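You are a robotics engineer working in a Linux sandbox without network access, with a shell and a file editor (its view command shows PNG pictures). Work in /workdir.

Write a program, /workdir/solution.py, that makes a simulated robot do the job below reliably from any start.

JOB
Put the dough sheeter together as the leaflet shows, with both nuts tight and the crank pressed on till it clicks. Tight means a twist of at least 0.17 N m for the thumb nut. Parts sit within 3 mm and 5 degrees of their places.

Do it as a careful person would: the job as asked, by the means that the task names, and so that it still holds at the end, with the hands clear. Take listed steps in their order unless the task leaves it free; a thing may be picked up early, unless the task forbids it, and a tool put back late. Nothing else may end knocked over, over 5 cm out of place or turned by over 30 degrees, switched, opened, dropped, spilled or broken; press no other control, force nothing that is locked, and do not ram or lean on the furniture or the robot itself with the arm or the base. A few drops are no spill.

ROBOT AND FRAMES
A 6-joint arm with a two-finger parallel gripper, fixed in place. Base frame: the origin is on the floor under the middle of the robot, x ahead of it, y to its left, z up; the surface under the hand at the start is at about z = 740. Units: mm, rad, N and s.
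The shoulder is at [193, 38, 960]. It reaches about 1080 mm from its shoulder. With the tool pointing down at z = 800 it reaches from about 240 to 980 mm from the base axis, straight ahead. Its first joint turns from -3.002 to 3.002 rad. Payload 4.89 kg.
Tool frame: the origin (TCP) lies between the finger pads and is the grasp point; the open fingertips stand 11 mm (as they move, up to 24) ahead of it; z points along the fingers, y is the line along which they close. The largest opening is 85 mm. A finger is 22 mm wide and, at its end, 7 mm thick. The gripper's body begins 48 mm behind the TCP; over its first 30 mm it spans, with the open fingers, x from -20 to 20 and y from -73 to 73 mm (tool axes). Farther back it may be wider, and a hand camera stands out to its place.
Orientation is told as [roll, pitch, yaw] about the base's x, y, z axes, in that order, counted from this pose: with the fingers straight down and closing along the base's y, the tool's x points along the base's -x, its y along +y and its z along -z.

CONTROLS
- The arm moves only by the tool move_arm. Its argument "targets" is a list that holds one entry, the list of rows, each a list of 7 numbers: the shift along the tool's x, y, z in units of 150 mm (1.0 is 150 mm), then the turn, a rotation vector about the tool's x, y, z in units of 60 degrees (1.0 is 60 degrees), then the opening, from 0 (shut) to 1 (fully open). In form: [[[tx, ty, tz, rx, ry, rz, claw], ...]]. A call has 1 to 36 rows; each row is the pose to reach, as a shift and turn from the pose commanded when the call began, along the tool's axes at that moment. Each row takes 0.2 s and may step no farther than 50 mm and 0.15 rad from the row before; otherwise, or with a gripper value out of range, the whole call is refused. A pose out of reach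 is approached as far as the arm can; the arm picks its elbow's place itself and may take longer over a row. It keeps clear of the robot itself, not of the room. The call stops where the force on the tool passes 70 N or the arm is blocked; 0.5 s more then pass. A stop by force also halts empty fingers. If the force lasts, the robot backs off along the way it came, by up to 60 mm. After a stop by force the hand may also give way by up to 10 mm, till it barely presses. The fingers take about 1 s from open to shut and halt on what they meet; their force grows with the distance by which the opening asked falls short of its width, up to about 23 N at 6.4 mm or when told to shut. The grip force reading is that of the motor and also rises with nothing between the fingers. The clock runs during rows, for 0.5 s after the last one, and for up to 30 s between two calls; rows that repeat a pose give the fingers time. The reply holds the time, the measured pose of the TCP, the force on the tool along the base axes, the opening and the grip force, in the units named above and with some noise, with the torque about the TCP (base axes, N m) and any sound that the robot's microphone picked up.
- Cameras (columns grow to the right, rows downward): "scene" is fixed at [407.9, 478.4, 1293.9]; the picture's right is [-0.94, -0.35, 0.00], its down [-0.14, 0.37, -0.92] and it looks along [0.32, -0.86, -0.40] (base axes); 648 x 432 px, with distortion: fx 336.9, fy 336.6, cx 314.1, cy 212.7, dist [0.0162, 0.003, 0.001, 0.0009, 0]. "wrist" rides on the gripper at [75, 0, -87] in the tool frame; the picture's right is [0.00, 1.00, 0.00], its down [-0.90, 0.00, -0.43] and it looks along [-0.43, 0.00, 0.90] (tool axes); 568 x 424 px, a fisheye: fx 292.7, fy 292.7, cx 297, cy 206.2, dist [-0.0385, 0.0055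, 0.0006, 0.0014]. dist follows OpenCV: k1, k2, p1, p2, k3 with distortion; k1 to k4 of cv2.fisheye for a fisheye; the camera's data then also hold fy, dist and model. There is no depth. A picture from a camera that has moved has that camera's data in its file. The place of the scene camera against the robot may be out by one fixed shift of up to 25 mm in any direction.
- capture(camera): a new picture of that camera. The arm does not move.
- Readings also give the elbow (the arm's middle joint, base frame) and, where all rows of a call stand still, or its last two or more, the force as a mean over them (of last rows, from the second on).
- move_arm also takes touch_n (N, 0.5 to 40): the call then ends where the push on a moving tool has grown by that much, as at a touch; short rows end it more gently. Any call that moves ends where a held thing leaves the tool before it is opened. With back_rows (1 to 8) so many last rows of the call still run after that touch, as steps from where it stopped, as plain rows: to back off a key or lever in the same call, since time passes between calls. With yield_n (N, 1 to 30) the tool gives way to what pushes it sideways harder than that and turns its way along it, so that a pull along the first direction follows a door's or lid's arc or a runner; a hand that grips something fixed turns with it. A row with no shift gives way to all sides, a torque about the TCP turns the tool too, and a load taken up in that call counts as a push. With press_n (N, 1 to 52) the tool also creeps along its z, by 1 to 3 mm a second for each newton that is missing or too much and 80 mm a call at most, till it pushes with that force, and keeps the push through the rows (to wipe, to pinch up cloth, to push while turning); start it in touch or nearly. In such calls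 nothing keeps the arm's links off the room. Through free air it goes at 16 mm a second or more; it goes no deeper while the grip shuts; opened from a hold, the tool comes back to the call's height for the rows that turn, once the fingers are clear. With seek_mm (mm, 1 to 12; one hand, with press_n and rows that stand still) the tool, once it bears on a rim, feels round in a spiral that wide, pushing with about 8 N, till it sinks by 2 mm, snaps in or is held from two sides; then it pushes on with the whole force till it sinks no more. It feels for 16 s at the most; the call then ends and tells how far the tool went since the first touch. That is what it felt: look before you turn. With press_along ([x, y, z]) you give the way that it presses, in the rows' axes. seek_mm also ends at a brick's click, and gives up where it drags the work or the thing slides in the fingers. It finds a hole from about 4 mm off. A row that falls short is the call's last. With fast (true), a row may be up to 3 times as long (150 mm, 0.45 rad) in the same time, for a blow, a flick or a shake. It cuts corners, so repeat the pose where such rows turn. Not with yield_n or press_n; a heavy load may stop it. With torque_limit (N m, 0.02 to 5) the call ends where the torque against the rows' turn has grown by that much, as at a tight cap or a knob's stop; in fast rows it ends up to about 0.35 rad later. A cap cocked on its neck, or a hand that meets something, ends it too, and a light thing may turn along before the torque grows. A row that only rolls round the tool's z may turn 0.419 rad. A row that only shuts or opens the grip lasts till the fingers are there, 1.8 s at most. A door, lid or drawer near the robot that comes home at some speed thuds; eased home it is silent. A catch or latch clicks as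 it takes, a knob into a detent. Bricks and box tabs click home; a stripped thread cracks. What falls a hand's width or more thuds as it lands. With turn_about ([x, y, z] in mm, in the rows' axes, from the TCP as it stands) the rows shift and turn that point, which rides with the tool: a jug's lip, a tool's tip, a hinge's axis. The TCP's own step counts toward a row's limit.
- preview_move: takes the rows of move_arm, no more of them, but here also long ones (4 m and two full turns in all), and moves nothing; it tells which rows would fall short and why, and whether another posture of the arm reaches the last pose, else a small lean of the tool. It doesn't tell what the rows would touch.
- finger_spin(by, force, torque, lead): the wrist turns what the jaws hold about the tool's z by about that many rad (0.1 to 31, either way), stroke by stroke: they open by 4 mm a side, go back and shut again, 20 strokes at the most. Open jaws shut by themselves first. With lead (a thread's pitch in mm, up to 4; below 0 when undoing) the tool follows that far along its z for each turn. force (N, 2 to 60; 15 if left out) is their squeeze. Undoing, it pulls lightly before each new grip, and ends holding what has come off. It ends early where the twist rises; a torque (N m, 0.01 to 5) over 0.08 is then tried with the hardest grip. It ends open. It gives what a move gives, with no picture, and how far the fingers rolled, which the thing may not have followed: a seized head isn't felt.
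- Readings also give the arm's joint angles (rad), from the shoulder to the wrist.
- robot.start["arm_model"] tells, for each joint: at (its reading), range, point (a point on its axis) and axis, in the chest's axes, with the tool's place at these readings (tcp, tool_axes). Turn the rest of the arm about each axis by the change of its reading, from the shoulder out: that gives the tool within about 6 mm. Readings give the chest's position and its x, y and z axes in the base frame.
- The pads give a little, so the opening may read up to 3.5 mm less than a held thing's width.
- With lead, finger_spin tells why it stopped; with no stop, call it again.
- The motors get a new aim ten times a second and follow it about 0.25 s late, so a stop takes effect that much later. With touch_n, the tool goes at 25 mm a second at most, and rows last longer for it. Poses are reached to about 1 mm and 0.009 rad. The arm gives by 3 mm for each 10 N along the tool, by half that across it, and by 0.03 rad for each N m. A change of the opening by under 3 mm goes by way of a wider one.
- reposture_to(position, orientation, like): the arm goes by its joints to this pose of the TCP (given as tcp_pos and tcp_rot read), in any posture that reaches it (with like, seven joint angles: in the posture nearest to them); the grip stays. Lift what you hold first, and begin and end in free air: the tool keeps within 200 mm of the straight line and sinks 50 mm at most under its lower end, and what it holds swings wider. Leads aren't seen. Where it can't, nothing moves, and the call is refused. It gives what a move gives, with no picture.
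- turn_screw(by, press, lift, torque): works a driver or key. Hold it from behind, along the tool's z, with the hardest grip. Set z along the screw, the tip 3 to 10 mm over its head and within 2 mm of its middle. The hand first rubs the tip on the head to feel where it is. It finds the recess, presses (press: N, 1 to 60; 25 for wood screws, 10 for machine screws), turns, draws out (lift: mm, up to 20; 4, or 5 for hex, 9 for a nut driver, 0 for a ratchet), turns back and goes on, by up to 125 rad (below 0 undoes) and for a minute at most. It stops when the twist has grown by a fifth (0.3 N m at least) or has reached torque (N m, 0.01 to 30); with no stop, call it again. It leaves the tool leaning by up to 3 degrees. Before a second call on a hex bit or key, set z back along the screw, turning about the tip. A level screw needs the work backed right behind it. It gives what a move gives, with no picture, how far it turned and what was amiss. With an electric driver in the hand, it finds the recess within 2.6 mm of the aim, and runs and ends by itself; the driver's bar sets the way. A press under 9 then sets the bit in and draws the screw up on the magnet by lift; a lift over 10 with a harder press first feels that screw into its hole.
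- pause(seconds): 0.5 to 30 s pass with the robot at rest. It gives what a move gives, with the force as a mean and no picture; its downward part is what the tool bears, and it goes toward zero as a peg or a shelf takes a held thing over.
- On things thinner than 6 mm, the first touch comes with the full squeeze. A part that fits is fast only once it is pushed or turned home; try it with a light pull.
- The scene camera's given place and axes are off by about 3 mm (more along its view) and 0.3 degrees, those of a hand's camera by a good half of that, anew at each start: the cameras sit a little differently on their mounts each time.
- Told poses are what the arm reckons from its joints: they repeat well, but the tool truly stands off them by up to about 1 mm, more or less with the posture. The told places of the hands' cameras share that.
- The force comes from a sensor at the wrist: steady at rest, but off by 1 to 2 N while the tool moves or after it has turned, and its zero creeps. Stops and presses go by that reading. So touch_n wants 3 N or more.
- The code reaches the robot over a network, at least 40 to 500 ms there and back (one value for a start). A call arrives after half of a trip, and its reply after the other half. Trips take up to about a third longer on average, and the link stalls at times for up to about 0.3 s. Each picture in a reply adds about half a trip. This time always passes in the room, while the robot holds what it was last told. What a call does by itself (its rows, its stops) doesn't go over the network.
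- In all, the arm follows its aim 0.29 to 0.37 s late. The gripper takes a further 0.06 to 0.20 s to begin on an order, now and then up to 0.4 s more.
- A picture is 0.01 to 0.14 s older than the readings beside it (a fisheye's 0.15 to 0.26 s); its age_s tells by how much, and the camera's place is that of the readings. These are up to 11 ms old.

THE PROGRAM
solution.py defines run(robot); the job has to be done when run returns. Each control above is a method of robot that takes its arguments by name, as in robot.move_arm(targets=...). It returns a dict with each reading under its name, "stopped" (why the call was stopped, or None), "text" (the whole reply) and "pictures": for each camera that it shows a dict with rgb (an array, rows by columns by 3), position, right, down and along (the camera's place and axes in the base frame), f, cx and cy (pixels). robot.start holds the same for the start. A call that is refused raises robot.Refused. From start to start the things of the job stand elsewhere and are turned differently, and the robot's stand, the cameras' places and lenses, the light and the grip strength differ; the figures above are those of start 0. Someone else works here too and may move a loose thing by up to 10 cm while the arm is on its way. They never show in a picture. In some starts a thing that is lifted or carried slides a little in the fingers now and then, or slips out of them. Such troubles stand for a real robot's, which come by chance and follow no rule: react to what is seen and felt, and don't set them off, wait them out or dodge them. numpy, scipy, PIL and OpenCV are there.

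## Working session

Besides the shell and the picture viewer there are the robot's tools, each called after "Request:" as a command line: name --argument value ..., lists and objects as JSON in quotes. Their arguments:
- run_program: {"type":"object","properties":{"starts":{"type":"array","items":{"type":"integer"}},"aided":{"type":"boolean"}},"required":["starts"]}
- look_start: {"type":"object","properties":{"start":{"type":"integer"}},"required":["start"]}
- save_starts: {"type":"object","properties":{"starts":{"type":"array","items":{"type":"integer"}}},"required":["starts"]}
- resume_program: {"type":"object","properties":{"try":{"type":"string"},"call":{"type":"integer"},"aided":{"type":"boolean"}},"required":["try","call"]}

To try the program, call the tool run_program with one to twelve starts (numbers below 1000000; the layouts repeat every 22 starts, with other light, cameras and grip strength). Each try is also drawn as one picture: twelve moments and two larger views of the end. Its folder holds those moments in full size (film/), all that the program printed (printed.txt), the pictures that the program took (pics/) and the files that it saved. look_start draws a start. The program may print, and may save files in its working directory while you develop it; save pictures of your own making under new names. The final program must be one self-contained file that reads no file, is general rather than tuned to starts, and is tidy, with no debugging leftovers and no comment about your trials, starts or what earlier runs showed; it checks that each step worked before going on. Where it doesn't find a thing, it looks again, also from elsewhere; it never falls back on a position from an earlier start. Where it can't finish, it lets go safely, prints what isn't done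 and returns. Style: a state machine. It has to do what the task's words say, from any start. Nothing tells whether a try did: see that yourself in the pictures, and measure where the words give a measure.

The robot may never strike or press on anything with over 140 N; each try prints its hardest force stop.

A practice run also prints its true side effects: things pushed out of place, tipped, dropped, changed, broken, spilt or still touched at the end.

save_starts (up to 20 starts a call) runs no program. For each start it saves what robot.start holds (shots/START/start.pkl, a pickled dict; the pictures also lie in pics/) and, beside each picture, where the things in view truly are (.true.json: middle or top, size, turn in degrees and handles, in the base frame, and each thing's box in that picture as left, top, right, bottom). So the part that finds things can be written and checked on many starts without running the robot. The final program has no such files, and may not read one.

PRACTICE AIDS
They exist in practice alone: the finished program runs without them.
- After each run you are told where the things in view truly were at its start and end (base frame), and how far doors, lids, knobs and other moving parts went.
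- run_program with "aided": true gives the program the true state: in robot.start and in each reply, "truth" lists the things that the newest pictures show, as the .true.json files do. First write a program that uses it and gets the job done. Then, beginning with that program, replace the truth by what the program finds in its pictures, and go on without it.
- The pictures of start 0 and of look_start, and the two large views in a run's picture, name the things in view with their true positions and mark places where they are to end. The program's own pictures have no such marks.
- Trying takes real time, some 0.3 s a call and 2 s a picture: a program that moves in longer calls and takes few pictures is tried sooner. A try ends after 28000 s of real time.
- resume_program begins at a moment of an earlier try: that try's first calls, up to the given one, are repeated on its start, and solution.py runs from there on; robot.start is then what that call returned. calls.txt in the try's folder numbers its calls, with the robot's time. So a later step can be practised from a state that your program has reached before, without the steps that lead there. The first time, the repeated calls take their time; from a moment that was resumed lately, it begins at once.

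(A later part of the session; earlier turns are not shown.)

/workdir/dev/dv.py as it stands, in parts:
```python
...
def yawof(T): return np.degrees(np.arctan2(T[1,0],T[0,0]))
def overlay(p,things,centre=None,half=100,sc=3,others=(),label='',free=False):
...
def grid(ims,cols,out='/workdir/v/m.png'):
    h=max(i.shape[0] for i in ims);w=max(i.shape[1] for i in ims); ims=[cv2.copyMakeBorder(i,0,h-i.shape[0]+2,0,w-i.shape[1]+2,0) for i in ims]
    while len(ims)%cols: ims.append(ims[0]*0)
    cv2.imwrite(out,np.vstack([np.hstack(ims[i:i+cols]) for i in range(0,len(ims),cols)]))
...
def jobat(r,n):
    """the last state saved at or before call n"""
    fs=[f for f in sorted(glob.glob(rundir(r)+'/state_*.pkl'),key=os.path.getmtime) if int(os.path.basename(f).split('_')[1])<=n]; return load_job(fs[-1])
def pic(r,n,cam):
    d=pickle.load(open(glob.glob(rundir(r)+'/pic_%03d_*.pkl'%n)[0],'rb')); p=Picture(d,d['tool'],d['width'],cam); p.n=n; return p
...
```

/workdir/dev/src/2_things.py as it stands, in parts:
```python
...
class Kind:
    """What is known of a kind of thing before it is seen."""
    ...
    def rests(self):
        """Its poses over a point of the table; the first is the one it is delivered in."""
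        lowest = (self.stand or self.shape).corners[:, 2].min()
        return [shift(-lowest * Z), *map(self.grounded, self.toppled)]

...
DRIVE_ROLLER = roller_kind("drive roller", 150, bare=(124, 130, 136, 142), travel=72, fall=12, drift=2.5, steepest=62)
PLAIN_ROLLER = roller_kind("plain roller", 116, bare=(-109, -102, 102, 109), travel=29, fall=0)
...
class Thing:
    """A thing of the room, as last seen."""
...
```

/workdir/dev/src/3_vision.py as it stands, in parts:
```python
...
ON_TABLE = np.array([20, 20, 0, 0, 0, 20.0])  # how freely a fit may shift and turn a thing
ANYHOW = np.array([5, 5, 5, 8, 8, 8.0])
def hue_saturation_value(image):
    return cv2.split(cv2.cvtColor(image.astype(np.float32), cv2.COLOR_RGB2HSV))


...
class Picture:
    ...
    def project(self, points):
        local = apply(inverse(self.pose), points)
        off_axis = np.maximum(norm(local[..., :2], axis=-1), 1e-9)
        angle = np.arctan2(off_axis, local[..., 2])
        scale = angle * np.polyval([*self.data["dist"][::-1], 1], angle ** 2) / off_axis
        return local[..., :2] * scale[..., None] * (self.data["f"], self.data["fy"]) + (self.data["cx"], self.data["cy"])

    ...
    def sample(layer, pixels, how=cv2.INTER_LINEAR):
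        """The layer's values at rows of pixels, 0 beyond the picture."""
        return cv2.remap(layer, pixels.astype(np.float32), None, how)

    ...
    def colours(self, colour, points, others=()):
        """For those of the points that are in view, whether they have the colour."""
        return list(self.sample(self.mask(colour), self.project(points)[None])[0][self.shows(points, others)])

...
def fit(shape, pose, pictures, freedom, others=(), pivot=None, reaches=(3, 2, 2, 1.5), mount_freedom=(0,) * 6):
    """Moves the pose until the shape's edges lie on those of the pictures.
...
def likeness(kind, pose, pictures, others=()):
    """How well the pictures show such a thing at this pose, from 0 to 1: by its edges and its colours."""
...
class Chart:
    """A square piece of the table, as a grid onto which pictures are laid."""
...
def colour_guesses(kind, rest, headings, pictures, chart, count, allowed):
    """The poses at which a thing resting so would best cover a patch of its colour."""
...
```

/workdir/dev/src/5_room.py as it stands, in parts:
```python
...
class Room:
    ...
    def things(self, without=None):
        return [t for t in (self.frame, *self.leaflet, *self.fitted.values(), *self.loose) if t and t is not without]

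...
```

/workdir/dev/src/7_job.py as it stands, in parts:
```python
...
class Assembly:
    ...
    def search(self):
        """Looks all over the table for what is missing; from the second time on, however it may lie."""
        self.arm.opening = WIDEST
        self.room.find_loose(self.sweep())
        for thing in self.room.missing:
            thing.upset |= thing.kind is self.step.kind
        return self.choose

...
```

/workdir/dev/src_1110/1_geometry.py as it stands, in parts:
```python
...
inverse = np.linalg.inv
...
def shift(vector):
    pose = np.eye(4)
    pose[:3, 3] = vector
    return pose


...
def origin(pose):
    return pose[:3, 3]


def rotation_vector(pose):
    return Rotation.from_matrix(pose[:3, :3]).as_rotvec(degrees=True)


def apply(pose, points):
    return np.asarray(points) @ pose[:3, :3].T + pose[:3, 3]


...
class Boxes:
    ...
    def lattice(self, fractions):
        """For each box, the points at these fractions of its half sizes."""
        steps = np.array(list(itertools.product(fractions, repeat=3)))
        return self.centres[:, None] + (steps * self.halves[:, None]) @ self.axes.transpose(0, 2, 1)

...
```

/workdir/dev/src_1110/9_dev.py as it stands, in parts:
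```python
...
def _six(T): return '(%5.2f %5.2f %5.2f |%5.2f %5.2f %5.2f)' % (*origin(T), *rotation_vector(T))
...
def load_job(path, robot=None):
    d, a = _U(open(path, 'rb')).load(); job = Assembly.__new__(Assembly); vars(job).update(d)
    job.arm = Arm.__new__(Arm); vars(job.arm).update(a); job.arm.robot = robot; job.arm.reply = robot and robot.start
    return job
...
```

View /workdir/v/m.png

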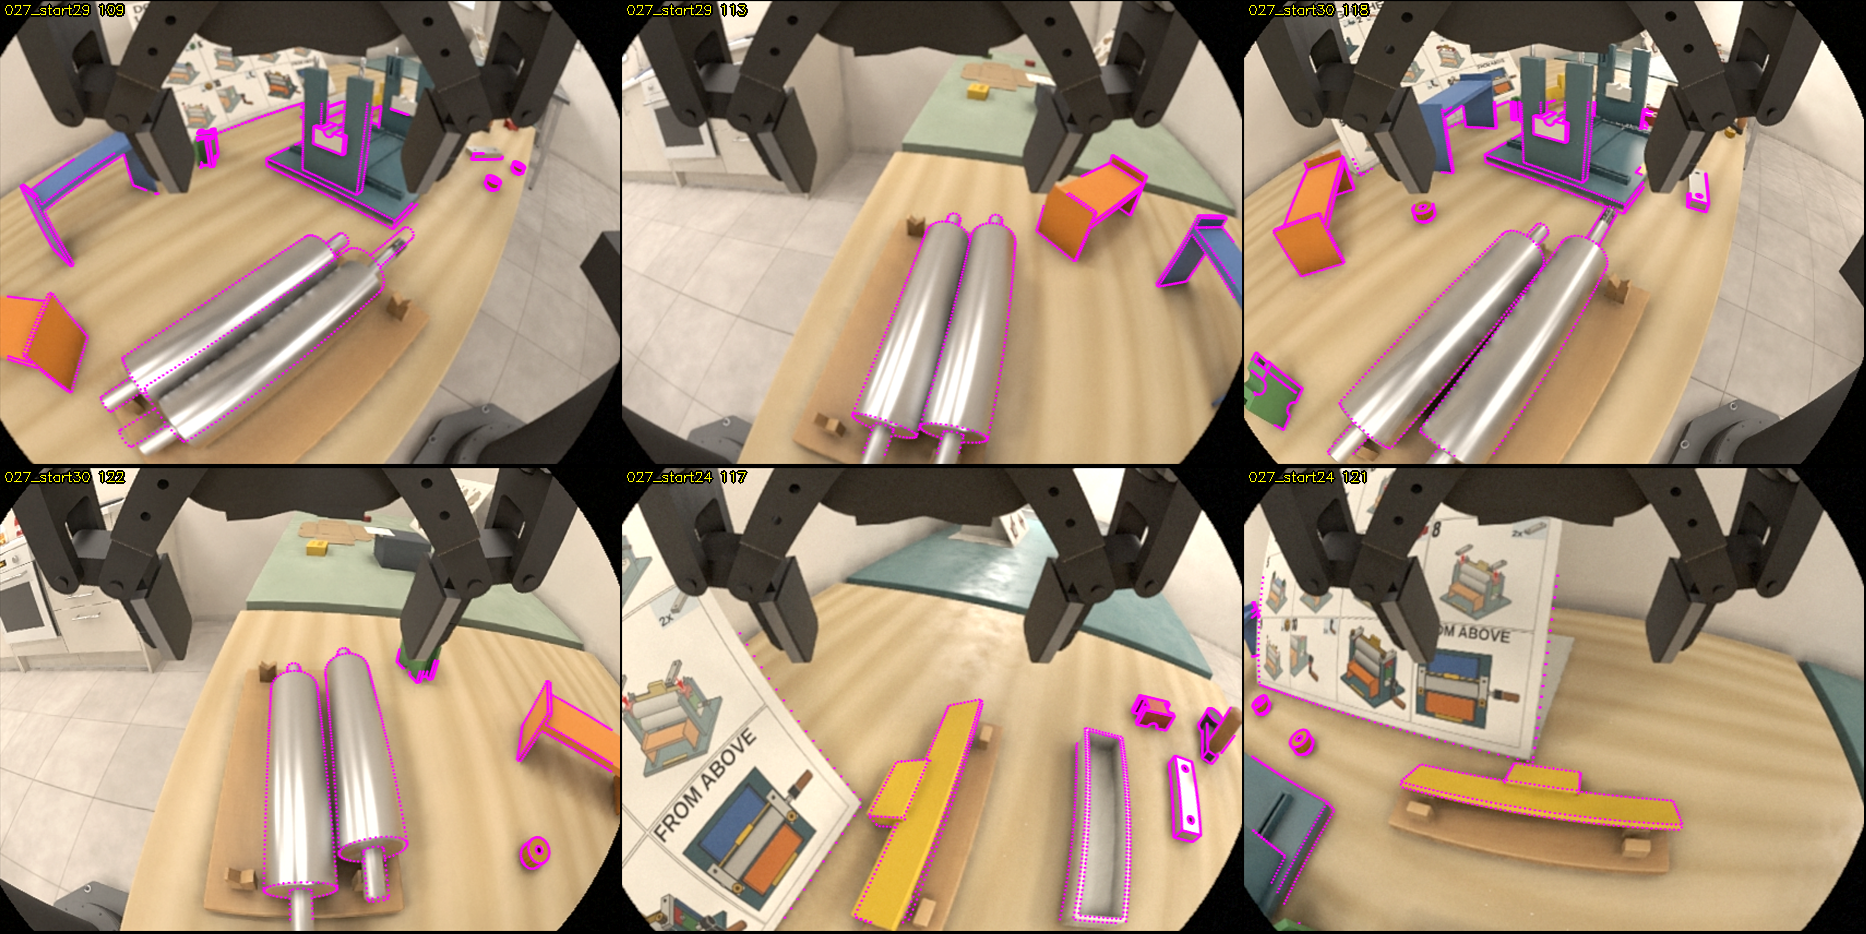

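```bash
cd /workdir/dev; export OMP_NUM_THREADS=1; sed -n '2780,$p' ../runs/027_start24/log.txt | grep -v "likeness \(best_fit\|rated\|still\)" | sed "s/'press_along': [^]]*], //" | cut -c1-165 | head -150
```

```text
      likeness reach crank 0.71
    #225 t784 move_a12 {'touch_n': 6} p[ 187.  -156.5   27.7] F[-0.1 -0.4 -0.3] M[ 0.05 -0.05 -0.01] w42.5 g0  
GRASP [crank] call 225 cpu 202
    #226 t786 move_a3  p[ 187.  -156.5   27.6] F[-0.3 -0.1 -0.2] M[ 0.03 -0.04 -0.02] w25.9 g22  
    #227 t788 move_a5  p[ 187.2 -156.6   47.7] F[ 0.  -0.  -1.5] M[ 0.07 -0.04 -0.01] w25.9 g23  
CARRY [crank] call 227 cpu 202
    #228 t791 move_a8  p[ 188.1 -129.6  177.4] F[-0.3 -0.1 -0.8] M[ 0.04 -0.08 -0.02] w36.0 g0  heard: thud
    #229 t794 move_a3  p[ 188.3 -129.5  177.6] F[-0.5 -0.1 -0.8] M[ 0.04 -0.12 -0.02] w0.0 g18  
TROUBLE DROP row 5
RECOVER [crank] call 229 cpu 202
CHOOSE [crank] call 229 cpu 202
LOCATE [crank] call 229 cpu 202
    #230 t798 move_a10  p[233.1 -87.2 248.6] F[-1.3  0.8 -1.1] M[-0.15 -0.19 -0.04] w85.1 g0  
EXAMINE [crank] call 231 cpu 210
    #232 t812 move_a17  p[ 211.7 -154.9  138.4] F[-0.6  0.2 -0. ] M[-0.04 -0.1  -0.02] w85.1 g0  
    #234 t817 move_a16  p[ 225.1 -152.5  138.2] F[-0.8  0.4 -0.9] M[-0.02 -0.13 -0.06] w85.1 g0  
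    #236 t822 move_a16  p[ 227.8 -162.8  138.1] F[-0.4  0.8 -1.4] M[-0.05  0.01 -0.  ] w85.1 g0  
PREPARE [crank] call 237 cpu 224
REACH [crank] call 237 cpu 226
    #238 t845 move_a26  p[ 270.  -167.6  135.7] F[-2.2  0.9 -0.6] M[-0.14 -0.28 -0.04] w38.0 g0  
    #239 t848 move_a7  p[ 273.4 -167.3   66.7] F[-2.1  0.8 -0.4] M[-0.11 -0.25 -0.09] w38.0 g0  
      fit reach ( 0.41  0.00  0.10 | 0.00  0.43  0.00) 
      likeness reach crank 0.45
    #241 t852 move_a12 {'touch_n': 6} p[ 257.4 -151.7   27.6] F[ 0.1 -0.4  0. ] M[0.05 0.02 0.  ] w38.0 g0  
GRASP [crank] call 241 cpu 226
    #242 t854 move_a3  p[ 257.4 -151.8   27.6] F[ 0.1 -0.3  0.1] M[0.06 0.08 0.  ] w22.0 g23  
    #243 t856 move_a5  p[ 257.3 -151.9   47.7] F[ 0.2 -0.2 -1.6] M[ 0.07  0.07 -0.02] w22.0 g23  
CARRY [crank] call 243 cpu 226
    #244 t864 move_a30  p[ 183.5 -118.3   74.9] F[ 2.5 -1.3 -0.6] M[0.15 0.19 0.36] w22.0 g23  
SET_DOWN [crank] call 244 cpu 226
    #245 t868 move_a17 {'touch_n': 3} p[ 183.9 -117.9   56. ] F[0.7 0.4 0.3] M[ 0.02 -0.06  0.05] w22.0 g22 row 16: touch 
RELEASE [crank] call 245 cpu 226
    #246 t870 move_a3  p[ 183.2 -118.6   56.1] F[ 0.2  0.1 -0.4] M[ 0.06 -0.03  0.01] w37.6 g0  
    #247 t873 move_a6  p[ 156.3 -145.9   78.5] F[ 0.4  0.6 -0.8] M[ 0.06 -0.04 -0.03] w37.6 g0  
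CHOOSE [crank] call 247 cpu 226
LOCATE [crank] call 247 cpu 226
    #248 t877 move_a16  p[ 227.7 -110.5  240.9] F[-1.7  0.8 -0.8] M[-0.12 -0.23 -0.04] w85.1 g0  
EXAMINE [crank] call 249 cpu 234
    #250 t890 move_a17  p[ 206.  -127.1  157.9] F[-1.2  0.5 -0.3] M[-0.08 -0.2  -0.01] w85.1 g0  
    #252 t895 move_a16  p[ 219.4 -124.7  158.3] F[-1.1  0.7 -0.5] M[-0.07 -0.18 -0.05] w85.1 g0  
    #254 t900 move_a16  p[ 222.6 -134.6  158.1] F[-0.8  1.  -1.3] M[-0.01 -0.06 -0.04] w85.1 g0  
PREPARE [crank] call 255 cpu 244
REACH [crank] call 255 cpu 246
    #256 t917 move_a10  p[ 232.8 -147.8   78.2] F[-0.8  1.  -1.1] M[-0.12 -0.16 -0.02] w42.5 g0  
      fit reach (-0.06 -0.03  0.00 | 0.00  0.00 -0.17) 
      likeness reach crank 0.69
    #258 t921 move_a12 {'touch_n': 6} p[ 233.2 -147.4   32.9] F[-0.3  0.1  0.2] M[ 0.01 -0.04  0.01] w42.5 g0  
GRASP [crank] call 258 cpu 246
    #259 t924 move_a3  p[ 233.2 -147.4   32.9] F[-0.1  0.3 -0. ] M[-0.01 -0.01 -0.  ] w25.9 g23  
    #260 t926 move_a5  p[ 233.2 -147.3   53.1] F[ 0.   0.4 -0.9] M[-0.07  0.01 -0.02] w25.9 g23  
CARRY [crank] call 260 cpu 246
    #261 t932 move_a24  p[ 195.6 -147.4   51.3] F[-0.6  0.   0.4] M[-0.04 -0.07 -0.  ] w25.9 g23  
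SET_DOWN [crank] call 261 cpu 246
    #262 t936 move_a17 {'touch_n': 3} p[ 195.4 -147.2   32.9] F[-0.1 -0.3  0.5] M[ 0.06 -0.    0.  ] w25.9 g22 row 15: touch 
RELEASE [crank] call 262 cpu 246
    #263 t938 move_a3  p[ 195.4 -147.3   33. ] F[-0.2 -0.5  0.3] M[ 0.06 -0.02  0.01] w41.9 g0  
    #264 t940 move_a6  p[ 195.1 -147.4   77.7] F[ 0.2  0.1 -0.9] M[-0.01  0.05 -0.02] w41.9 g0  
CHOOSE [crank] call 264 cpu 246
LOCATE [crank] call 264 cpu 246
    #265 t944 move_a10  p[ 227.4 -111.4  240.8] F[ 0.1 -0.2 -0.9] M[0.04 0.02 0.  ] w85.1 g0  
PREPARE [crank] call 266 cpu 247
REACH [crank] call 266 cpu 247
    #267 t950 move_a14  p[ 163.5 -180.2   59.7] F[ 1.4 -0.4  0.2] M[0.06 0.16 0.15] w41.6 g0  
      fit reach ( 1.29 -0.28  0.00 | 0.00  0.00  0.32) 
      likeness reach crank 0.70
    #269 t954 move_a12 {'touch_n': 6} p[ 186.5 -156.4   27.5] F[-0.1 -0.4  0. ] M[ 0.04 -0.    0.02] w41.6 g0  
GRASP [crank] call 269 cpu 247
    #270 t957 move_a3  p[ 186.5 -156.4   27.4] F[-0.1 -0.4  0. ] M[ 0.03 -0.    0.02] w25.9 g23  
    #271 t959 move_a5  p[ 186.9 -156.3   47.5] F[-0.1 -0.2 -1.2] M[ 0.06 -0.06 -0.02] w25.9 g23  
CARRY [crank] call 271 cpu 247
    #272 t966 move_a27  p[196.8   1.1 102.7] F[-0.1  4.7 15.9] M[-0.04 -0.13  0.05] w25.2 g23  
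ALIGN [crank] call 272 cpu 247
      fit look_at_hand  (-0.32 -0.02 -0.35 |-0.00  0.01 -0.00)
      fit look_at_hand  ( 0.94 -0.02 -1.22 |-0.01  3.06 -0.01)
      fit look_at_hand  (-1.13 -0.04  0.35 | 0.00 -0.70 -0.00)
      fit look_at_hand  (-2.20 -0.11 -0.07 |-0.00  1.53 -0.00)
      fit look_at_hand  (-1.36 -0.11 -0.97 | 0.00  3.28 -0.00)
      likeness look_at_hand crank 0.12
      likeness look_at_hand crank 0.16
      likeness look_at_hand crank 0.31
      likeness look_at_hand crank 0.38
      likeness look_at_hand crank 0.39
      fit align frame (-0.34 -0.08 -0.01 |-0.00  0.00  0.00)
PRESS_ON [crank] call 273 cpu 247
    #274 t968 move_a3  p[183.7  -1.6  82.6] F[ 0.9  0.4 17. ] M[-0.2   0.01  0.12] w17.6 g23  
    #275 t971 move_a33 {'touch_n': 5} p[178.2  -0.1  82.7] F[-0.6 -1.1  3.4] M[-0.05  0.11  0.01] w17.6 g23 row 9: touch 
TROUBLE it didn't click
RECOVER [crank] call 275 cpu 247
    #276 t973 move_a5  p[194.2  -1.   83.5] F[-1.3 -0.6  3.8] M[ 0.    0.11 -0.04] w17.6 g23  
ALIGN [crank] call 276 cpu 248
      fit look_at_hand  (-0.01  0.00 -0.01 | 0.00 -0.00 -0.00)
      fit look_at_hand  ( 0.37 -0.00 -0.16 |-0.00  1.07 -0.00)
      fit look_at_hand  (-0.01  0.00  0.06 |-0.00 -0.15 -0.00)
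      fit look_at_hand  (-0.21  0.00 -0.18 |-0.00 -0.37 -0.00)
      fit look_at_hand  (-0.39  0.01  0.01 |-0.01 -0.65  0.00)
      likeness look_at_hand crank 0.00
      likeness look_at_hand crank 0.02
      likeness look_at_hand crank 0.13
      likeness look_at_hand crank 0.13
      likeness look_at_hand crank 0.34
TROUBLE it has slid far in the fingers
RECOVER [crank] call 277 cpu 248
    #278 t976 move_a2  p[194.2  -0.6  82.8] F[-0.3 -0.1  1.8] M[-0.01  0.03 -0.  ] w17.6 g22  
CARRY [crank] call 278 cpu 248
    #279 t982 move_a26  p[ 196.3 -147.2   43.4] F[ 2.4 -1.   0.1] M[0.11 0.29 0.26] w17.6 g22  
SET_DOWN [crank] call 279 cpu 248
    #280 t986 move_a16 {'touch_n': 3} p[ 196.2 -147.4   30.2] F[ 0.3  0.1 -0.8] M[ 0.01 -0.   -0.01] w17.6 g23 row 12: touch 
RELEASE [crank] call 280 cpu 248
    #281 t988 move_a3  p[ 196.3 -147.4   30.3] F[ 0.1  0.1 -0.2] M[-0.01 -0.01 -0.03] w42.5 g0  
    #282 t990 move_a6  p[ 172.6 -170.8   60.1] F[ 0.4  0.3 -0.6] M[ 0.02  0.02 -0.01] w42.5 g0  
CHOOSE [crank] call 282 cpu 248
LOCATE [crank] call 282 cpu 248
    #283 t995 move_a15  p[ 227.2 -110.5  240.7] F[-1.3  0.6 -1.2] M[-0.12 -0.19 -0.03] w85.1 g0  
PREPARE [crank] call 284 cpu 249
REACH [crank] call 284 cpu 249
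    #285 t1002 move_a14  p[ 146.2 -195.6   59.6] F[0.2 0.2 0. ] M[-0.02  0.02 -0.02] w42.5 g0  
      fit reach ( 1.38  0.40  0.00 | 0.00  0.00  0.65) 
      likeness reach crank 0.69
    #287 t1006 move_a12 {'touch_n': 6} p[ 170.5 -173.1   26.9] F[-0.5 -0.1 -0. ] M[-0.03 -0.04 -0.03] w42.5 g0  
GRASP [crank] call 287 cpu 249
    #288 t1008 move_a3  p[ 170.5 -172.8   26.9] F[-0.4 -0.1  0.1] M[ 0.01 -0.05 -0.01] w25.9 g23  
    #289 t1010 move_a5  p[ 170.4 -172.6   46.8] F[-0.1 -0.4 -1.3] M[ 0.05 -0.05  0.02] w25.9 g24  
CARRY [crank] call 289 cpu 249
    #290 t1017 move_a28  p[195.1  -0.4  95.3] F[-2.5  1.   0.3] M[-0.17 -0.27  0.15] w25.6 g23  
ALIGN [crank] call 290 cpu 249
      fit look_at_hand  ( 0.08 -0.01  0.08 |-0.00  0.00 -0.00)
      fit look_at_hand  ( 1.14 -0.03 -0.79 | 0.00  1.54 -0.01)
      fit look_at_hand  ( 0.03  0.01  0.38 |-0.00 -0.43  0.00)
      fit look_at_hand  ( 0.90 -0.04 -0.01 |-0.01  0.49 -0.01)
      fit look_at_hand  ( 0.03  0.04  0.61 |-0.00 -0.46  0.01)
      likeness look_at_hand crank 0.11
      likeness look_at_hand crank 0.13
      likeness look_at_hand crank 0.21
      likeness look_at_hand crank 0.29
      likeness look_at_hand crank 0.19
TROUBLE it has slid far in the fingers
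RECOVER [crank] call 291 cpu 249
    #292 t1020 move_a2  p[195.1  -0.3  95.4] F[-2.7  0.9 -0.5] M[-0.12 -0.3   0.11] w25.6 g23  
ALIGN [crank] call 292 cpu 249
      fit look_at_hand  ( 0.11  0.00  0.11 | 0.00  0.00 -0.00)
      fit look_at_hand  ( 0.79  0.02 -0.54 |-0.00  1.08  0.00)
      fit look_at_hand  (-0.04  0.01  0.48 |-0.00 -0.47  0.00)
      fit look_at_hand  ( 0.91 -0.03 -0.06 |-0.01  0.50 -0.01)
      fit look_at_hand  (-0.10  0.00  0.08 | 0.00  0.34  0.00)
      likeness look_at_hand crank 0.10
      likeness look_at_hand crank 0.13
      likeness look_at_hand crank 0.24
      likeness look_at_hand crank 0.31
      likeness look_at_hand crank 0.15
TROUBLE it has slid far in the fingers
```

```bash
cd /workdir/dev; export OMP_NUM_THREADS=1; awk '/^LOCATE \[crank/{f=1} f' ../runs/027_start28/log.txt | grep -v "likeness \(best_fit\|rated\|still\)" | sed "s/'press_along': [^]]*], //" | cut -c1-125 | head -90
```

```text
LOCATE [crank] call 189 cpu 92
    #190 t595 move_a23  p[ 402.6 -149.5  239.8] F[ 0.5 -0.5  0.3] M[ 0.07  0.16 -0.01] w85.2 g0  
PREPARE [crank] call 191 cpu 93
REACH [crank] call 191 cpu 93
    #192 t602 move_a17  p[ 330.8 -148.    68.8] F[ 1.2 -0.6  2.1] M[0.16 0.41 0.05] w42.0 g0  
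      fit reach ( 0.03 -0.02  0.00 | 0.00  0.00  0.49) 
      likeness reach crank 0.76
    #194 t606 move_a12 {'touch_n': 6} p[ 352.  -155.3   30.3] F[ 0.1 -0.1 -0.3] M[0.   0.01 0.  ] w42.0 g0  
GRASP [crank] call 194 cpu 93
    #195 t609 move_a3  p[ 352.  -155.2   30.3] F[-0.1 -0.2  0.1] M[ 0.01 -0.01  0.01] w25.9 g36  
    #196 t611 move_a5  p[ 352.  -155.    49.7] F[-0.4 -0.5 -1. ] M[ 0.03 -0.07  0.03] w25.9 g37  
CARRY [crank] call 196 cpu 93
    #197 t613 move_a6  p[ 349.1 -150.9  171.6] F[ 0.   0.  -0.5] M[-0.03 -0.03 -0.01] w36.0 g0  
    #198 t615 move_a3  p[ 349.1 -150.9  171.7] F[ 0.4  0.4 -0.1] M[-0.06  0.04 -0.04] w0.0 g30  
TROUBLE DROP row 3
RECOVER [crank] call 198 cpu 94
CHOOSE [crank] call 198 cpu 94
LOCATE [crank] call 198 cpu 94
    #199 t620 move_a15  p[ 399.1 -146.1  240.7] F[-1.7  0.7 -1.3] M[-0.11 -0.26 -0.03] w85.2 g0  
EXAMINE [crank] call 200 cpu 100
    #201 t631 move_a16  p[ 381.7 -103.9  137.6] F[ 0.   0.1 -0.2] M[-0.04 -0.01 -0.01] w85.2 g0  
    #203 t636 move_a16  p[ 393.4 -105.5  137.8] F[-0.4  0.4 -0.6] M[-0.06 -0.13 -0.04] w85.2 g0  
    #205 t641 move_a16  p[380.8 -95.9 136.6] F[-1.   0.3 -2.5] M[-0.01 -0.3  -0.03] w85.2 g0  
PREPARE [crank] call 206 cpu 112
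REACH [crank] call 206 cpu 115
    #207 t662 move_a18  p[439.2 -86.1  67.1] F[-2.   1.6 -2. ] M[-0.32 -0.2   0.17] w37.9 g0  
      fit reach ( 0.08  0.00  0.20 | 0.00 -0.06  0.00) 
      likeness reach crank 0.51
    #209 t666 move_a12 {'touch_n': 6} p[ 428.  -104.8   27.5] F[0.2 0.1 0.3] M[-0.01  0.02 -0.02] w37.9 g0  
GRASP [crank] call 209 cpu 115
    #210 t668 move_a3  p[ 427.8 -104.6   27.6] F[0.8 0.3 0.9] M[-0.02  0.16 -0.04] w22.1 g37  
    #211 t670 move_a5  p[ 427.7 -104.7   47. ] F[ 0.   0.  -0.7] M[-0.01 -0.01 -0.  ] w22.1 g37  
CARRY [crank] call 211 cpu 115
    #212 t678 move_a36  p[-431.6   55.1  103. ] F[ 1.7 -2.   1.7] M[-0.08  0.22  0.31] w22.1 g37  
    #213 t680 move_a2  p[-431.2   54.8   74.8] F[ 2.1 -2.6  1.2] M[0.   0.2  0.38] w22.1 g37  
SET_DOWN [crank] call 213 cpu 115
    #214 t684 move_a17 {'touch_n': 3} p[-431.2   54.9   56.4] F[0.  1.1 1.2] M[-0.09  0.06 -0.04] w22.1 g37 row 16: touch 
RELEASE [crank] call 214 cpu 115
    #215 t686 move_a3  p[-431.2   54.9   56.5] F[0.3 0.6 0.3] M[-0.07  0.04 -0.02] w38.4 g0  
    #216 t688 move_a6  p[-458.8   27.4   78.8] F[-0.2  0.1 -0.6] M[ 0.04 -0.07 -0.03] w38.4 g0  
CHOOSE [crank] call 216 cpu 115
LOCATE [crank] call 216 cpu 115
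    #217 t693 move_a21  p[-451.7  104.6  241.7] F[-2.   1.4 -2.6] M[-0.21 -0.32  0.03] w84.8 g0  
EXAMINE [crank] call 218 cpu 118
    #219 t701 move_a17  p[-449.2   80.5  158.2] F[-0.6  0.9 -0.3] M[-0.09 -0.02 -0.03] w84.8 g0  
    #221 t706 move_a16  p[-444.4   90.8  158.3] F[-1.6  1.5 -2.5] M[-0.11 -0.25 -0.02] w84.8 g0  
    #223 t710 move_a16  p[-431.6   86.9  158.4] F[-2.5  1.8 -4. ] M[-0.26 -0.32  0.12] w84.8 g0  
TROUBLE it can't be made out
RECOVER [crank] call 224 cpu 125
SEARCH [crank] call 224 cpu 125
    #225 t723 move_a17  p[-349.6  -94.5  330.1] F[-2.7  2.1 -2.5] M[-0.33 -0.42  0.08] w84.8 g0  
    #227 t727 move_a12  p[-447.2  119.2  329.5] F[-2.   1.9 -2.4] M[-0.26 -0.35  0.03] w84.8 g0  
    #229 t731 move_a14  p[-710.   -71.1  329.7] F[-2.2  1.8 -3. ] M[-0.25 -0.4   0.03] w84.8 g0  
    #231 t735 move_a12  p[-536.8 -229.6  328.9] F[-3.3  2.6 -3.2] M[-0.42 -0.61  0.08] w84.8 g0  
    #233 t740 move_a18  p[-124.   -42.1  329.5] F[-2.4  2.1 -1.9] M[-0.36 -0.32  0.1 ] w84.8 g0  
    #235 t744 move_a12  p[-130.7  192.7  330. ] F[-1.2  1.8 -1.7] M[-0.23 -0.18  0.03] w84.8 g0  
    #237 t748 move_a14  p[189.8 136.1 330.1] F[-1.9  1.5 -1.4] M[-0.19 -0.22  0.01] w84.8 g0  
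    #239 t752 move_a12  p[103.6 -82.9 329.8] F[-1.9  2.8 -1.3] M[-0.4  -0.2   0.11] w84.8 g0  
    #241 t756 move_a12  p[ 297.8 -208.8  329.8] F[-1.4  1.8 -1.1] M[-0.27 -0.08  0.09] w84.8 g0  
    #243 t760 move_a12  p[461.6 -41.3 329.5] F[-1.3  2.  -0.7] M[-0.28 -0.12 -0.  ] w84.8 g0  
    #245 t763 move_a6  p[469.6 -48.2 329.9] F[-1.5  2.1 -0.6] M[-0.3  -0.14 -0.  ] w84.8 g0  
    #247 t767 move_a12  p[ 301.9 -213.2  329.4] F[-1.5  2.5 -1. ] M[-0.36 -0.09  0.09] w84.8 g0  
CHOOSE [crank] call 248 cpu 202
LOCATE [crank] call 248 cpu 202
    #249 t805 move_a32  p[-451.4  107.4  241.3] F[-1.8  1.8 -1.6] M[-0.24 -0.31  0.02] w84.8 g0  
EXAMINE [crank] call 250 cpu 205
    #251 t813 move_a17  p[-448.8   81.7  158.8] F[-0.6  1.4 -0.2] M[-0.16 -0.02 -0.07] w84.8 g0  
    #253 t818 move_a16  p[-443.9   91.2  158.1] F[-1.9  1.4 -1.8] M[-0.11 -0.31 -0.05] w84.8 g0  
    #255 t822 move_a16  p[-431.2   87.8  158.7] F[-2.5  1.3 -4. ] M[-0.19 -0.35  0.11] w84.8 g0  
TROUBLE it can't be made out
RECOVER [crank] call 256 cpu 212
SEARCH [crank] call 256 cpu 212
    #257 t835 move_a16  p[-428.2 -137.6  329.9] F[-2.1  2.  -2.8] M[-0.34 -0.39  0.07] w84.8 g0  
    #259 t838 move_a12  p[-558.    58.1  329.9] F[-2.   1.4 -2.4] M[-0.16 -0.35  0.03] w84.8 g0  
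    #261 t843 move_a14  p[-256.2  179.8  330.4] F[-2.   1.8 -1.4] M[-0.27 -0.31  0.03] w84.8 g0  
    #263 t847 move_a12  p[-214.1  -51.4  329.9] F[-2.   2.2 -2.1] M[-0.35 -0.29  0.08] w84.8 g0  
    #265 t851 move_a12  p[ 17.3 -55.2 329.7] F[-1.9  2.1 -1.5] M[-0.33 -0.21  0.08] w84.8 g0  
    #267 t855 move_a12  p[ 68.4 173.2 329.6] F[-1.9  2.5 -1. ] M[-0.31 -0.25  0.01] w84.8 g0  
    #269 t859 move_a14  p[365.5  40.7 330.4] F[-1.3  1.8 -1.1] M[-0.25 -0.1   0.02] w84.8 g0  
    #271 t863 move_a12  p[ 228.7 -150.9  330.2] F[-1.3  2.3 -1.1] M[-0.32 -0.09  0.08] w84.8 g0  
    #273 t866 move_a8  p[ 301.7 -213.6  330.2] F[-1.7  1.8 -0.7] M[-0.26 -0.12  0.09] w84.8 g0  
    #275 t870 move_a12  p[469.2 -48.6 329.7] F[-1.8  1.2 -0.6] M[-0.16 -0.18 -0.  ] w84.8 g0  
CHOOSE [crank] call 276 cpu 280
LOCATE [crank] call 276 cpu 280
    #277 t908 move_a32  p[-451.5  106.   241.4] F[-1.9  1.6 -2.2] M[-0.24 -0.32  0.03] w84.8 g0  
EXAMINE [crank] call 278 cpu 282
    #279 t915 move_a17  p[-449.1   80.8  158.4] F[-0.8  1.5 -0.2] M[-0.18 -0.05 -0.07] w84.8 g0  
    #281 t920 move_a16  p[-444.6   91.2  158.9] F[-1.6  1.8 -1.6] M[-0.19 -0.26 -0.01] w84.8 g0  
    #283 t925 move_a16  p[-431.6   86.8  158.5] F[-3.2  1.5 -4. ] M[-0.23 -0.41  0.13] w84.8 g0  
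TROUBLE it can't be made out
```

```bash
cd /workdir/dev; export OMP_NUM_THREADS=1; cat > t37.py <<'E'
from dv import *
r='027_start28'
j=load_job(glob.glob(f'../runs/{r}/state_218_examine.pkl')[0]); t=j.part; k=t.kind; o=j.room.things(t)
ims=[]
for n in (218,220,222,224):
    p=pic(r,n,j.arm.camera)
    pose=fit(k.shape,t.pose,[p],ON_TABLE,o)
    patch=k.patch; inner=apply(pose,np.vstack(patch.lattice((-.6,0,.6))))
    px=p.project(inner); col=p.sample(p.image,px[None]); h,s,v=hue_saturation_value(col)
    print(n,likeness(k,pose,[p],o),np.mean(p.colours('dark',inner,o)),np.percentile(h,[10,50,90]),np.percentile(s,[10,50,90]),np.percentile(v,[10,50,90]))
    ims.append(overlay(p,[Thing(k,pose)],half=110,sc=3,label=str(n)))
grid(ims,2)
E
python t37.py
```

```text
218 0.7030303030303031 0.9814814814814815 [29.6  33.32 36.28] [0.12 0.14 0.24] [57.77 72.07 79.83]
220 0.676 0.9629629629629629 [29.75 32.92 35.89] [0.15 0.17 0.35] [46.16 54.63 60.25]
222 0.6306878306878307 0.7407407407407407 [26.3  32.19 36.74] [0.13 0.16 0.55] [ 37.97  70.36 156.29]
224 0.6367346938775511 0.8148148148148148 [31.18 34.31 37.82] [0.11 0.13 0.42] [35.05 82.86 89.26]
```

View /workdir/v/m.png

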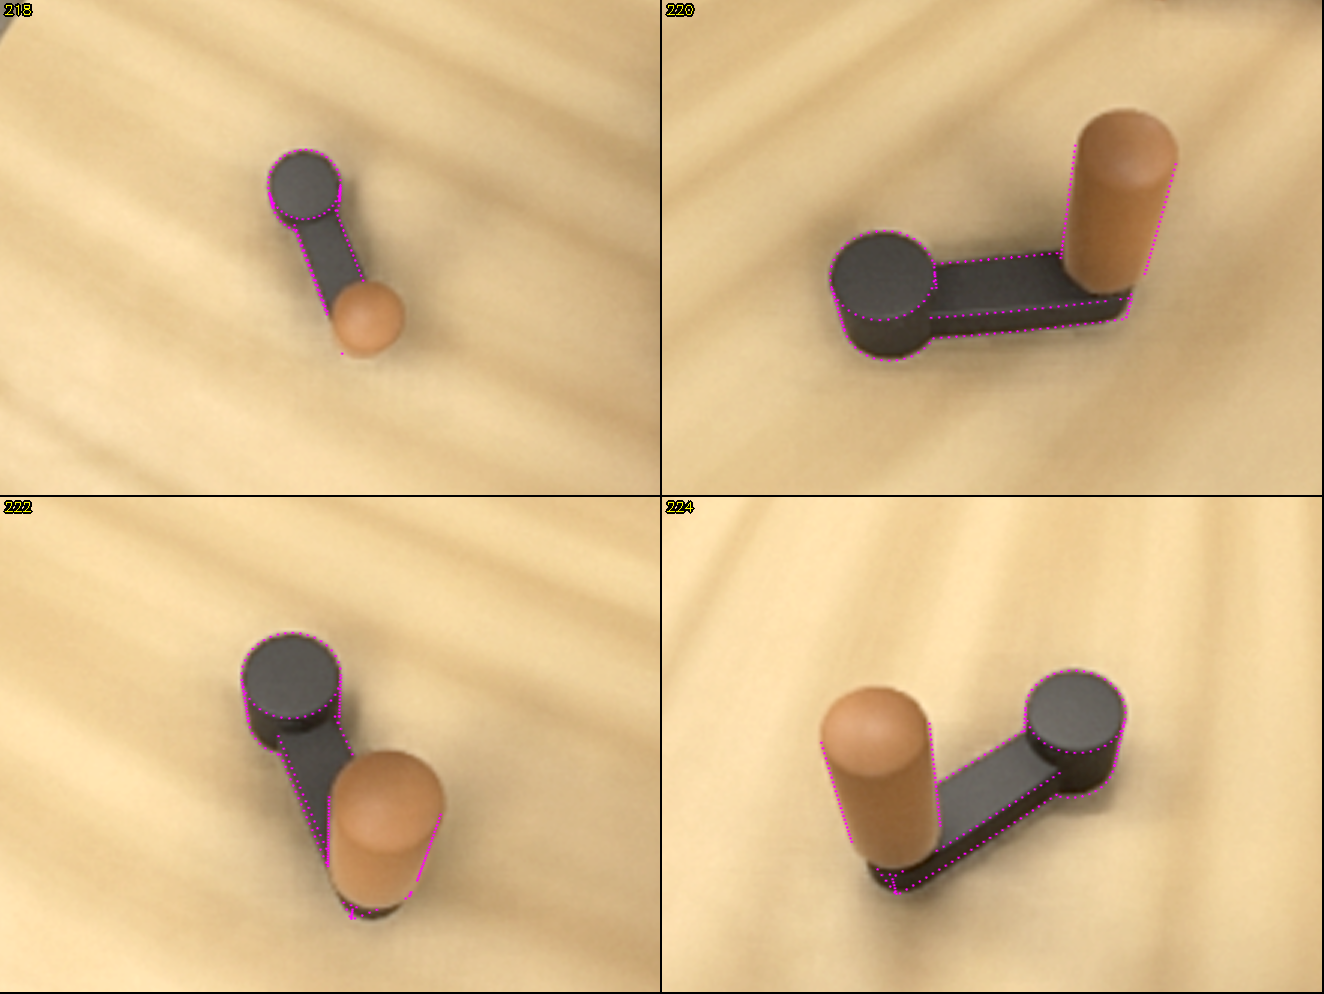

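```bash
cd /workdir/dev; export OMP_NUM_THREADS=1; grep -h "^END" ../runs/027*/log.txt ../runs/026*/log.txt; grep -m3 "calibrate" ../runs/027_start28/log.txt; cat > t37.py <<'E'
from dv import *
for r,n0 in (('027_start28',218),('027_start24',249)):
    j=load_job(glob.glob(f'../runs/{r}/state_{n0}_examine.pkl')[0]); t=j.part; k=t.kind; o=j.room.things(t)
    print(t.middle, rotation_vector(t.pose), j.room.height)
    P=[pic(r,n,j.arm.camera) for n in range(n0,n0+7,2)]
    for p in P:
        pose=fit(k.shape,t.pose,[p],ON_TABLE,o); print(p.n,origin(pose),yawof(pose), origin(p.pose)-origin(pose))
    for fr in (ON_TABLE,ANYHOW):
        pose=fit(k.shape,t.pose,P[1:],fr,o); print(origin(pose),rotation_vector(pose),likeness(k,pose,P[1:],o))
E
python t37.py
```

```text
END mount (-1.09  1.03 -0.85 |-0.22  0.06 -0.13) calls 232 cpu 139 wall 1062 left 0 MB 271
END mount (-1.31  0.74 -2.59 |-0.05  0.21 -0.16) calls 259 cpu 147 wall 1231 left 0 MB 271
END mount ( 1.46  0.26 -0.74 |-0.09  0.08 -0.01) calls 322 cpu 252 wall 1562 left 0 MB 267
END mount (-0.81 -0.29 -0.56 |-0.05  0.06 -0.17) calls 223 cpu 115 wall 1076 left 0 MB 272
END mount (-1.13  0.93  0.22 |-0.09  0.41 -0.39) calls 259 cpu 153 wall 1137 left 0 MB 288
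END mount (-0.09 -0.17 -0.48 |-0.07  0.15  0.23) calls 259 cpu 145 wall 1312 left 0 MB 272
END mount (-0.08  1.07  0.16 |-0.31  0.13 -0.13) calls 433 cpu 677 wall 2257 left 0 MB 278
END mount ( 0.55  1.02 -1.01 |-0.05  0.20  0.04) calls 170 cpu 279 wall 1066 left 0 MB 277
END mount (-0.72  1.29  0.43 |-0.06  0.32  0.08) calls 179 cpu 319 wall 1180 left 0 MB 286
END mount (-1.32 -0.31  0.25 |-0.06 -0.02  0.06) calls 312 cpu 85 wall 1473 left 0 MB 276
END mount ( 0.88  0.66 -0.14 |-0.24  0.23  0.04) calls 313 cpu 88 wall 1497 left 0 MB 287
END mount (-1.45 -0.43 -0.72 |-0.25  0.09 -0.05) calls 314 cpu 86 wall 1478 left 0 MB 287
END mount (-1.82  1.93 -2.59 | 0.00  0.10 -0.12) calls 352 cpu 107 wall 1577 left 0 MB 271
END mount ( 0.30  1.23  0.61 |-0.40 -0.07  0.02) calls 325 cpu 90 wall 1573 left 0 MB 271
END mount (-1.28 -0.07 -5.12 |-0.21  0.05 -0.00) calls 348 cpu 125 wall 1575 left 0 MB 273
END mount ( 0.86  0.16 -4.25 |-0.05  0.03  0.01) calls 352 cpu 102 wall 1689 left 0 MB 269
END mount (-0.16  0.28  0.42 |-0.13  0.05  0.04) calls 429 cpu 131 wall 1791 left 0 MB 286
END mount ( 1.07  1.70 -3.20 |-0.11 -0.10 -0.05) calls 372 cpu 116 wall 1609 left 0 MB 305
      fit calibrate frame ( 0.63  3.14  0.00 | 0.00  0.00  0.00)
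      fit calibrate frame ( 0.03  0.00  0.01 |-0.07  0.01  0.16)
      likeness calibrate frame 0.83
[ 796.15 -263.47  773.51] [  -0.     -0.   -179.07] 740.0120105116383
218 [ 822.8  -263.04  740.01] -179.08175263494903 [-75.53  18.5  329.38]
220 [ 822.72 -262.08  740.01] -178.51244656318096 [-17.02 109.93 211.06]
222 [ 822.71 -262.69  740.01] -177.90892824434127 [-109.76   30.08  223.23]
224 [ 822.41 -263.09  740.01] -178.4677667335971 [-89.39 -91.19 211.76]
[ 822.63 -262.66  740.01] [  -0.     -0.   -178.33] 0.6402777777777778
[ 823.06 -262.67  739.5 ] [   1.26   -0.09 -178.15] 0.6787456445993032
[ 216.69 -684.01  773.68] [ 0.    0.   -1.46] 740.1756139874119
249 [ 190.06 -683.33  740.18] -1.4703860855103712 [ 14.79  50.49 329.  ]
251 [ 190.94 -683.    740.18] -1.996315317556492 [123.7   50.79 212.32]
253 [ 190.25 -683.41  740.18] -0.9852564598932816 [  6.2   86.17 224.31]
255 [ 190.37 -683.53  740.18] -1.8919062638689974 [-85.37   3.46 211.71]
[ 190.45 -683.37  740.18] [ 0.    0.   -1.74] 0.660431654676259
[ 190.08 -683.34  739.67] [ 0.5   0.81 -1.53] 0.6719424460431656
```

```bash
cd /workdir/dev; export OMP_NUM_THREADS=1; cat > t37.py <<'E'
from dv import *
for r,n0 in (('027_start28',218),):
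    j=load_job(glob.glob(f'../runs/{r}/state_{n0}_examine.pkl')[0]); t=j.part; k=t.kind; o=j.room.things(t)
    P=[pic(r,n,j.arm.camera) for n in range(n0,n0+7,2)][1:]
    ch=Chart(t.middle, 130 + k.shape.radius)
    for l in j.room.search(t,P,ch,2): print(l.score,l.middle,rotation_vector(l.pose))
    for g,c in colour_guesses(k,shift(740*Z)@k.rests[0],range(0,360,10),P,ch,2,np.ones(ch.places.shape[:2],bool)): print(c,origin(g),yawof(g))
E
python t37.py
```

```text
0.21135371179039303 [ 959.97 -181.03  773.51] [  0.     0.   -52.18]
0.2087481146304676 [ 798.02 -284.76  752.91] [  -1.83  126.44 -126.44]
0.18743961352657007 [873.27 -95.98 773.51] [  0.     0.   -45.53]
0.18033282904689865 [ 800.07 -238.35  752.91] [  6.38 124.26 124.26]
0.17383177570093458 [895.27 -78.13 752.91] [43.27 99.52 99.52]
0.15445544554455448 [ 853.2  -106.67  752.91] [ -38.14 -103.89  103.89]
0.75722253 [ 891.74 -113.89  740.  ] 140.0
0.7153687 [ 945.74 -161.89  740.  ] -50.00000000000001
```

```bash
cd /workdir/dev; export OMP_NUM_THREADS=1; cat > t37.py <<'E'
from dv import *
ims=[]
for r,n in (('027_start30',122),('027_start29',113)):
    j=jobat(r,n); p=pic(r,n,j.arm.camera)
    th=[Thing(Kind('s','wood',k.stand),j.room.homes[k]) for k in (DRIVE_ROLLER,)]
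    ims.append(overlay(p,th,half=150,sc=3,label=str(n)))
    print(_six(inverse(j.room.homes[DRIVE_ROLLER])@j.room.homes[PLAIN_ROLLER]),_six(inverse(j.room.homes[DRIVE_ROLLER])@j.part.pose)) if 0 else None
    H=inverse(j.room.homes[DRIVE_ROLLER]); print(origin(H@j.room.homes[PLAIN_ROLLER]),origin(H@j.part.pose),rotation_vector(H@j.part.pose))
grid(ims,2)
E
python t37.py
```

```text
[ 0.22 80.46  0.  ] [25.09 36.09 -2.9 ] [0.   0.   4.22]
[-0.42 75.26  0.  ] [ 5.23 34.92 -2.9 ] [ 0.    0.   -0.18]
```

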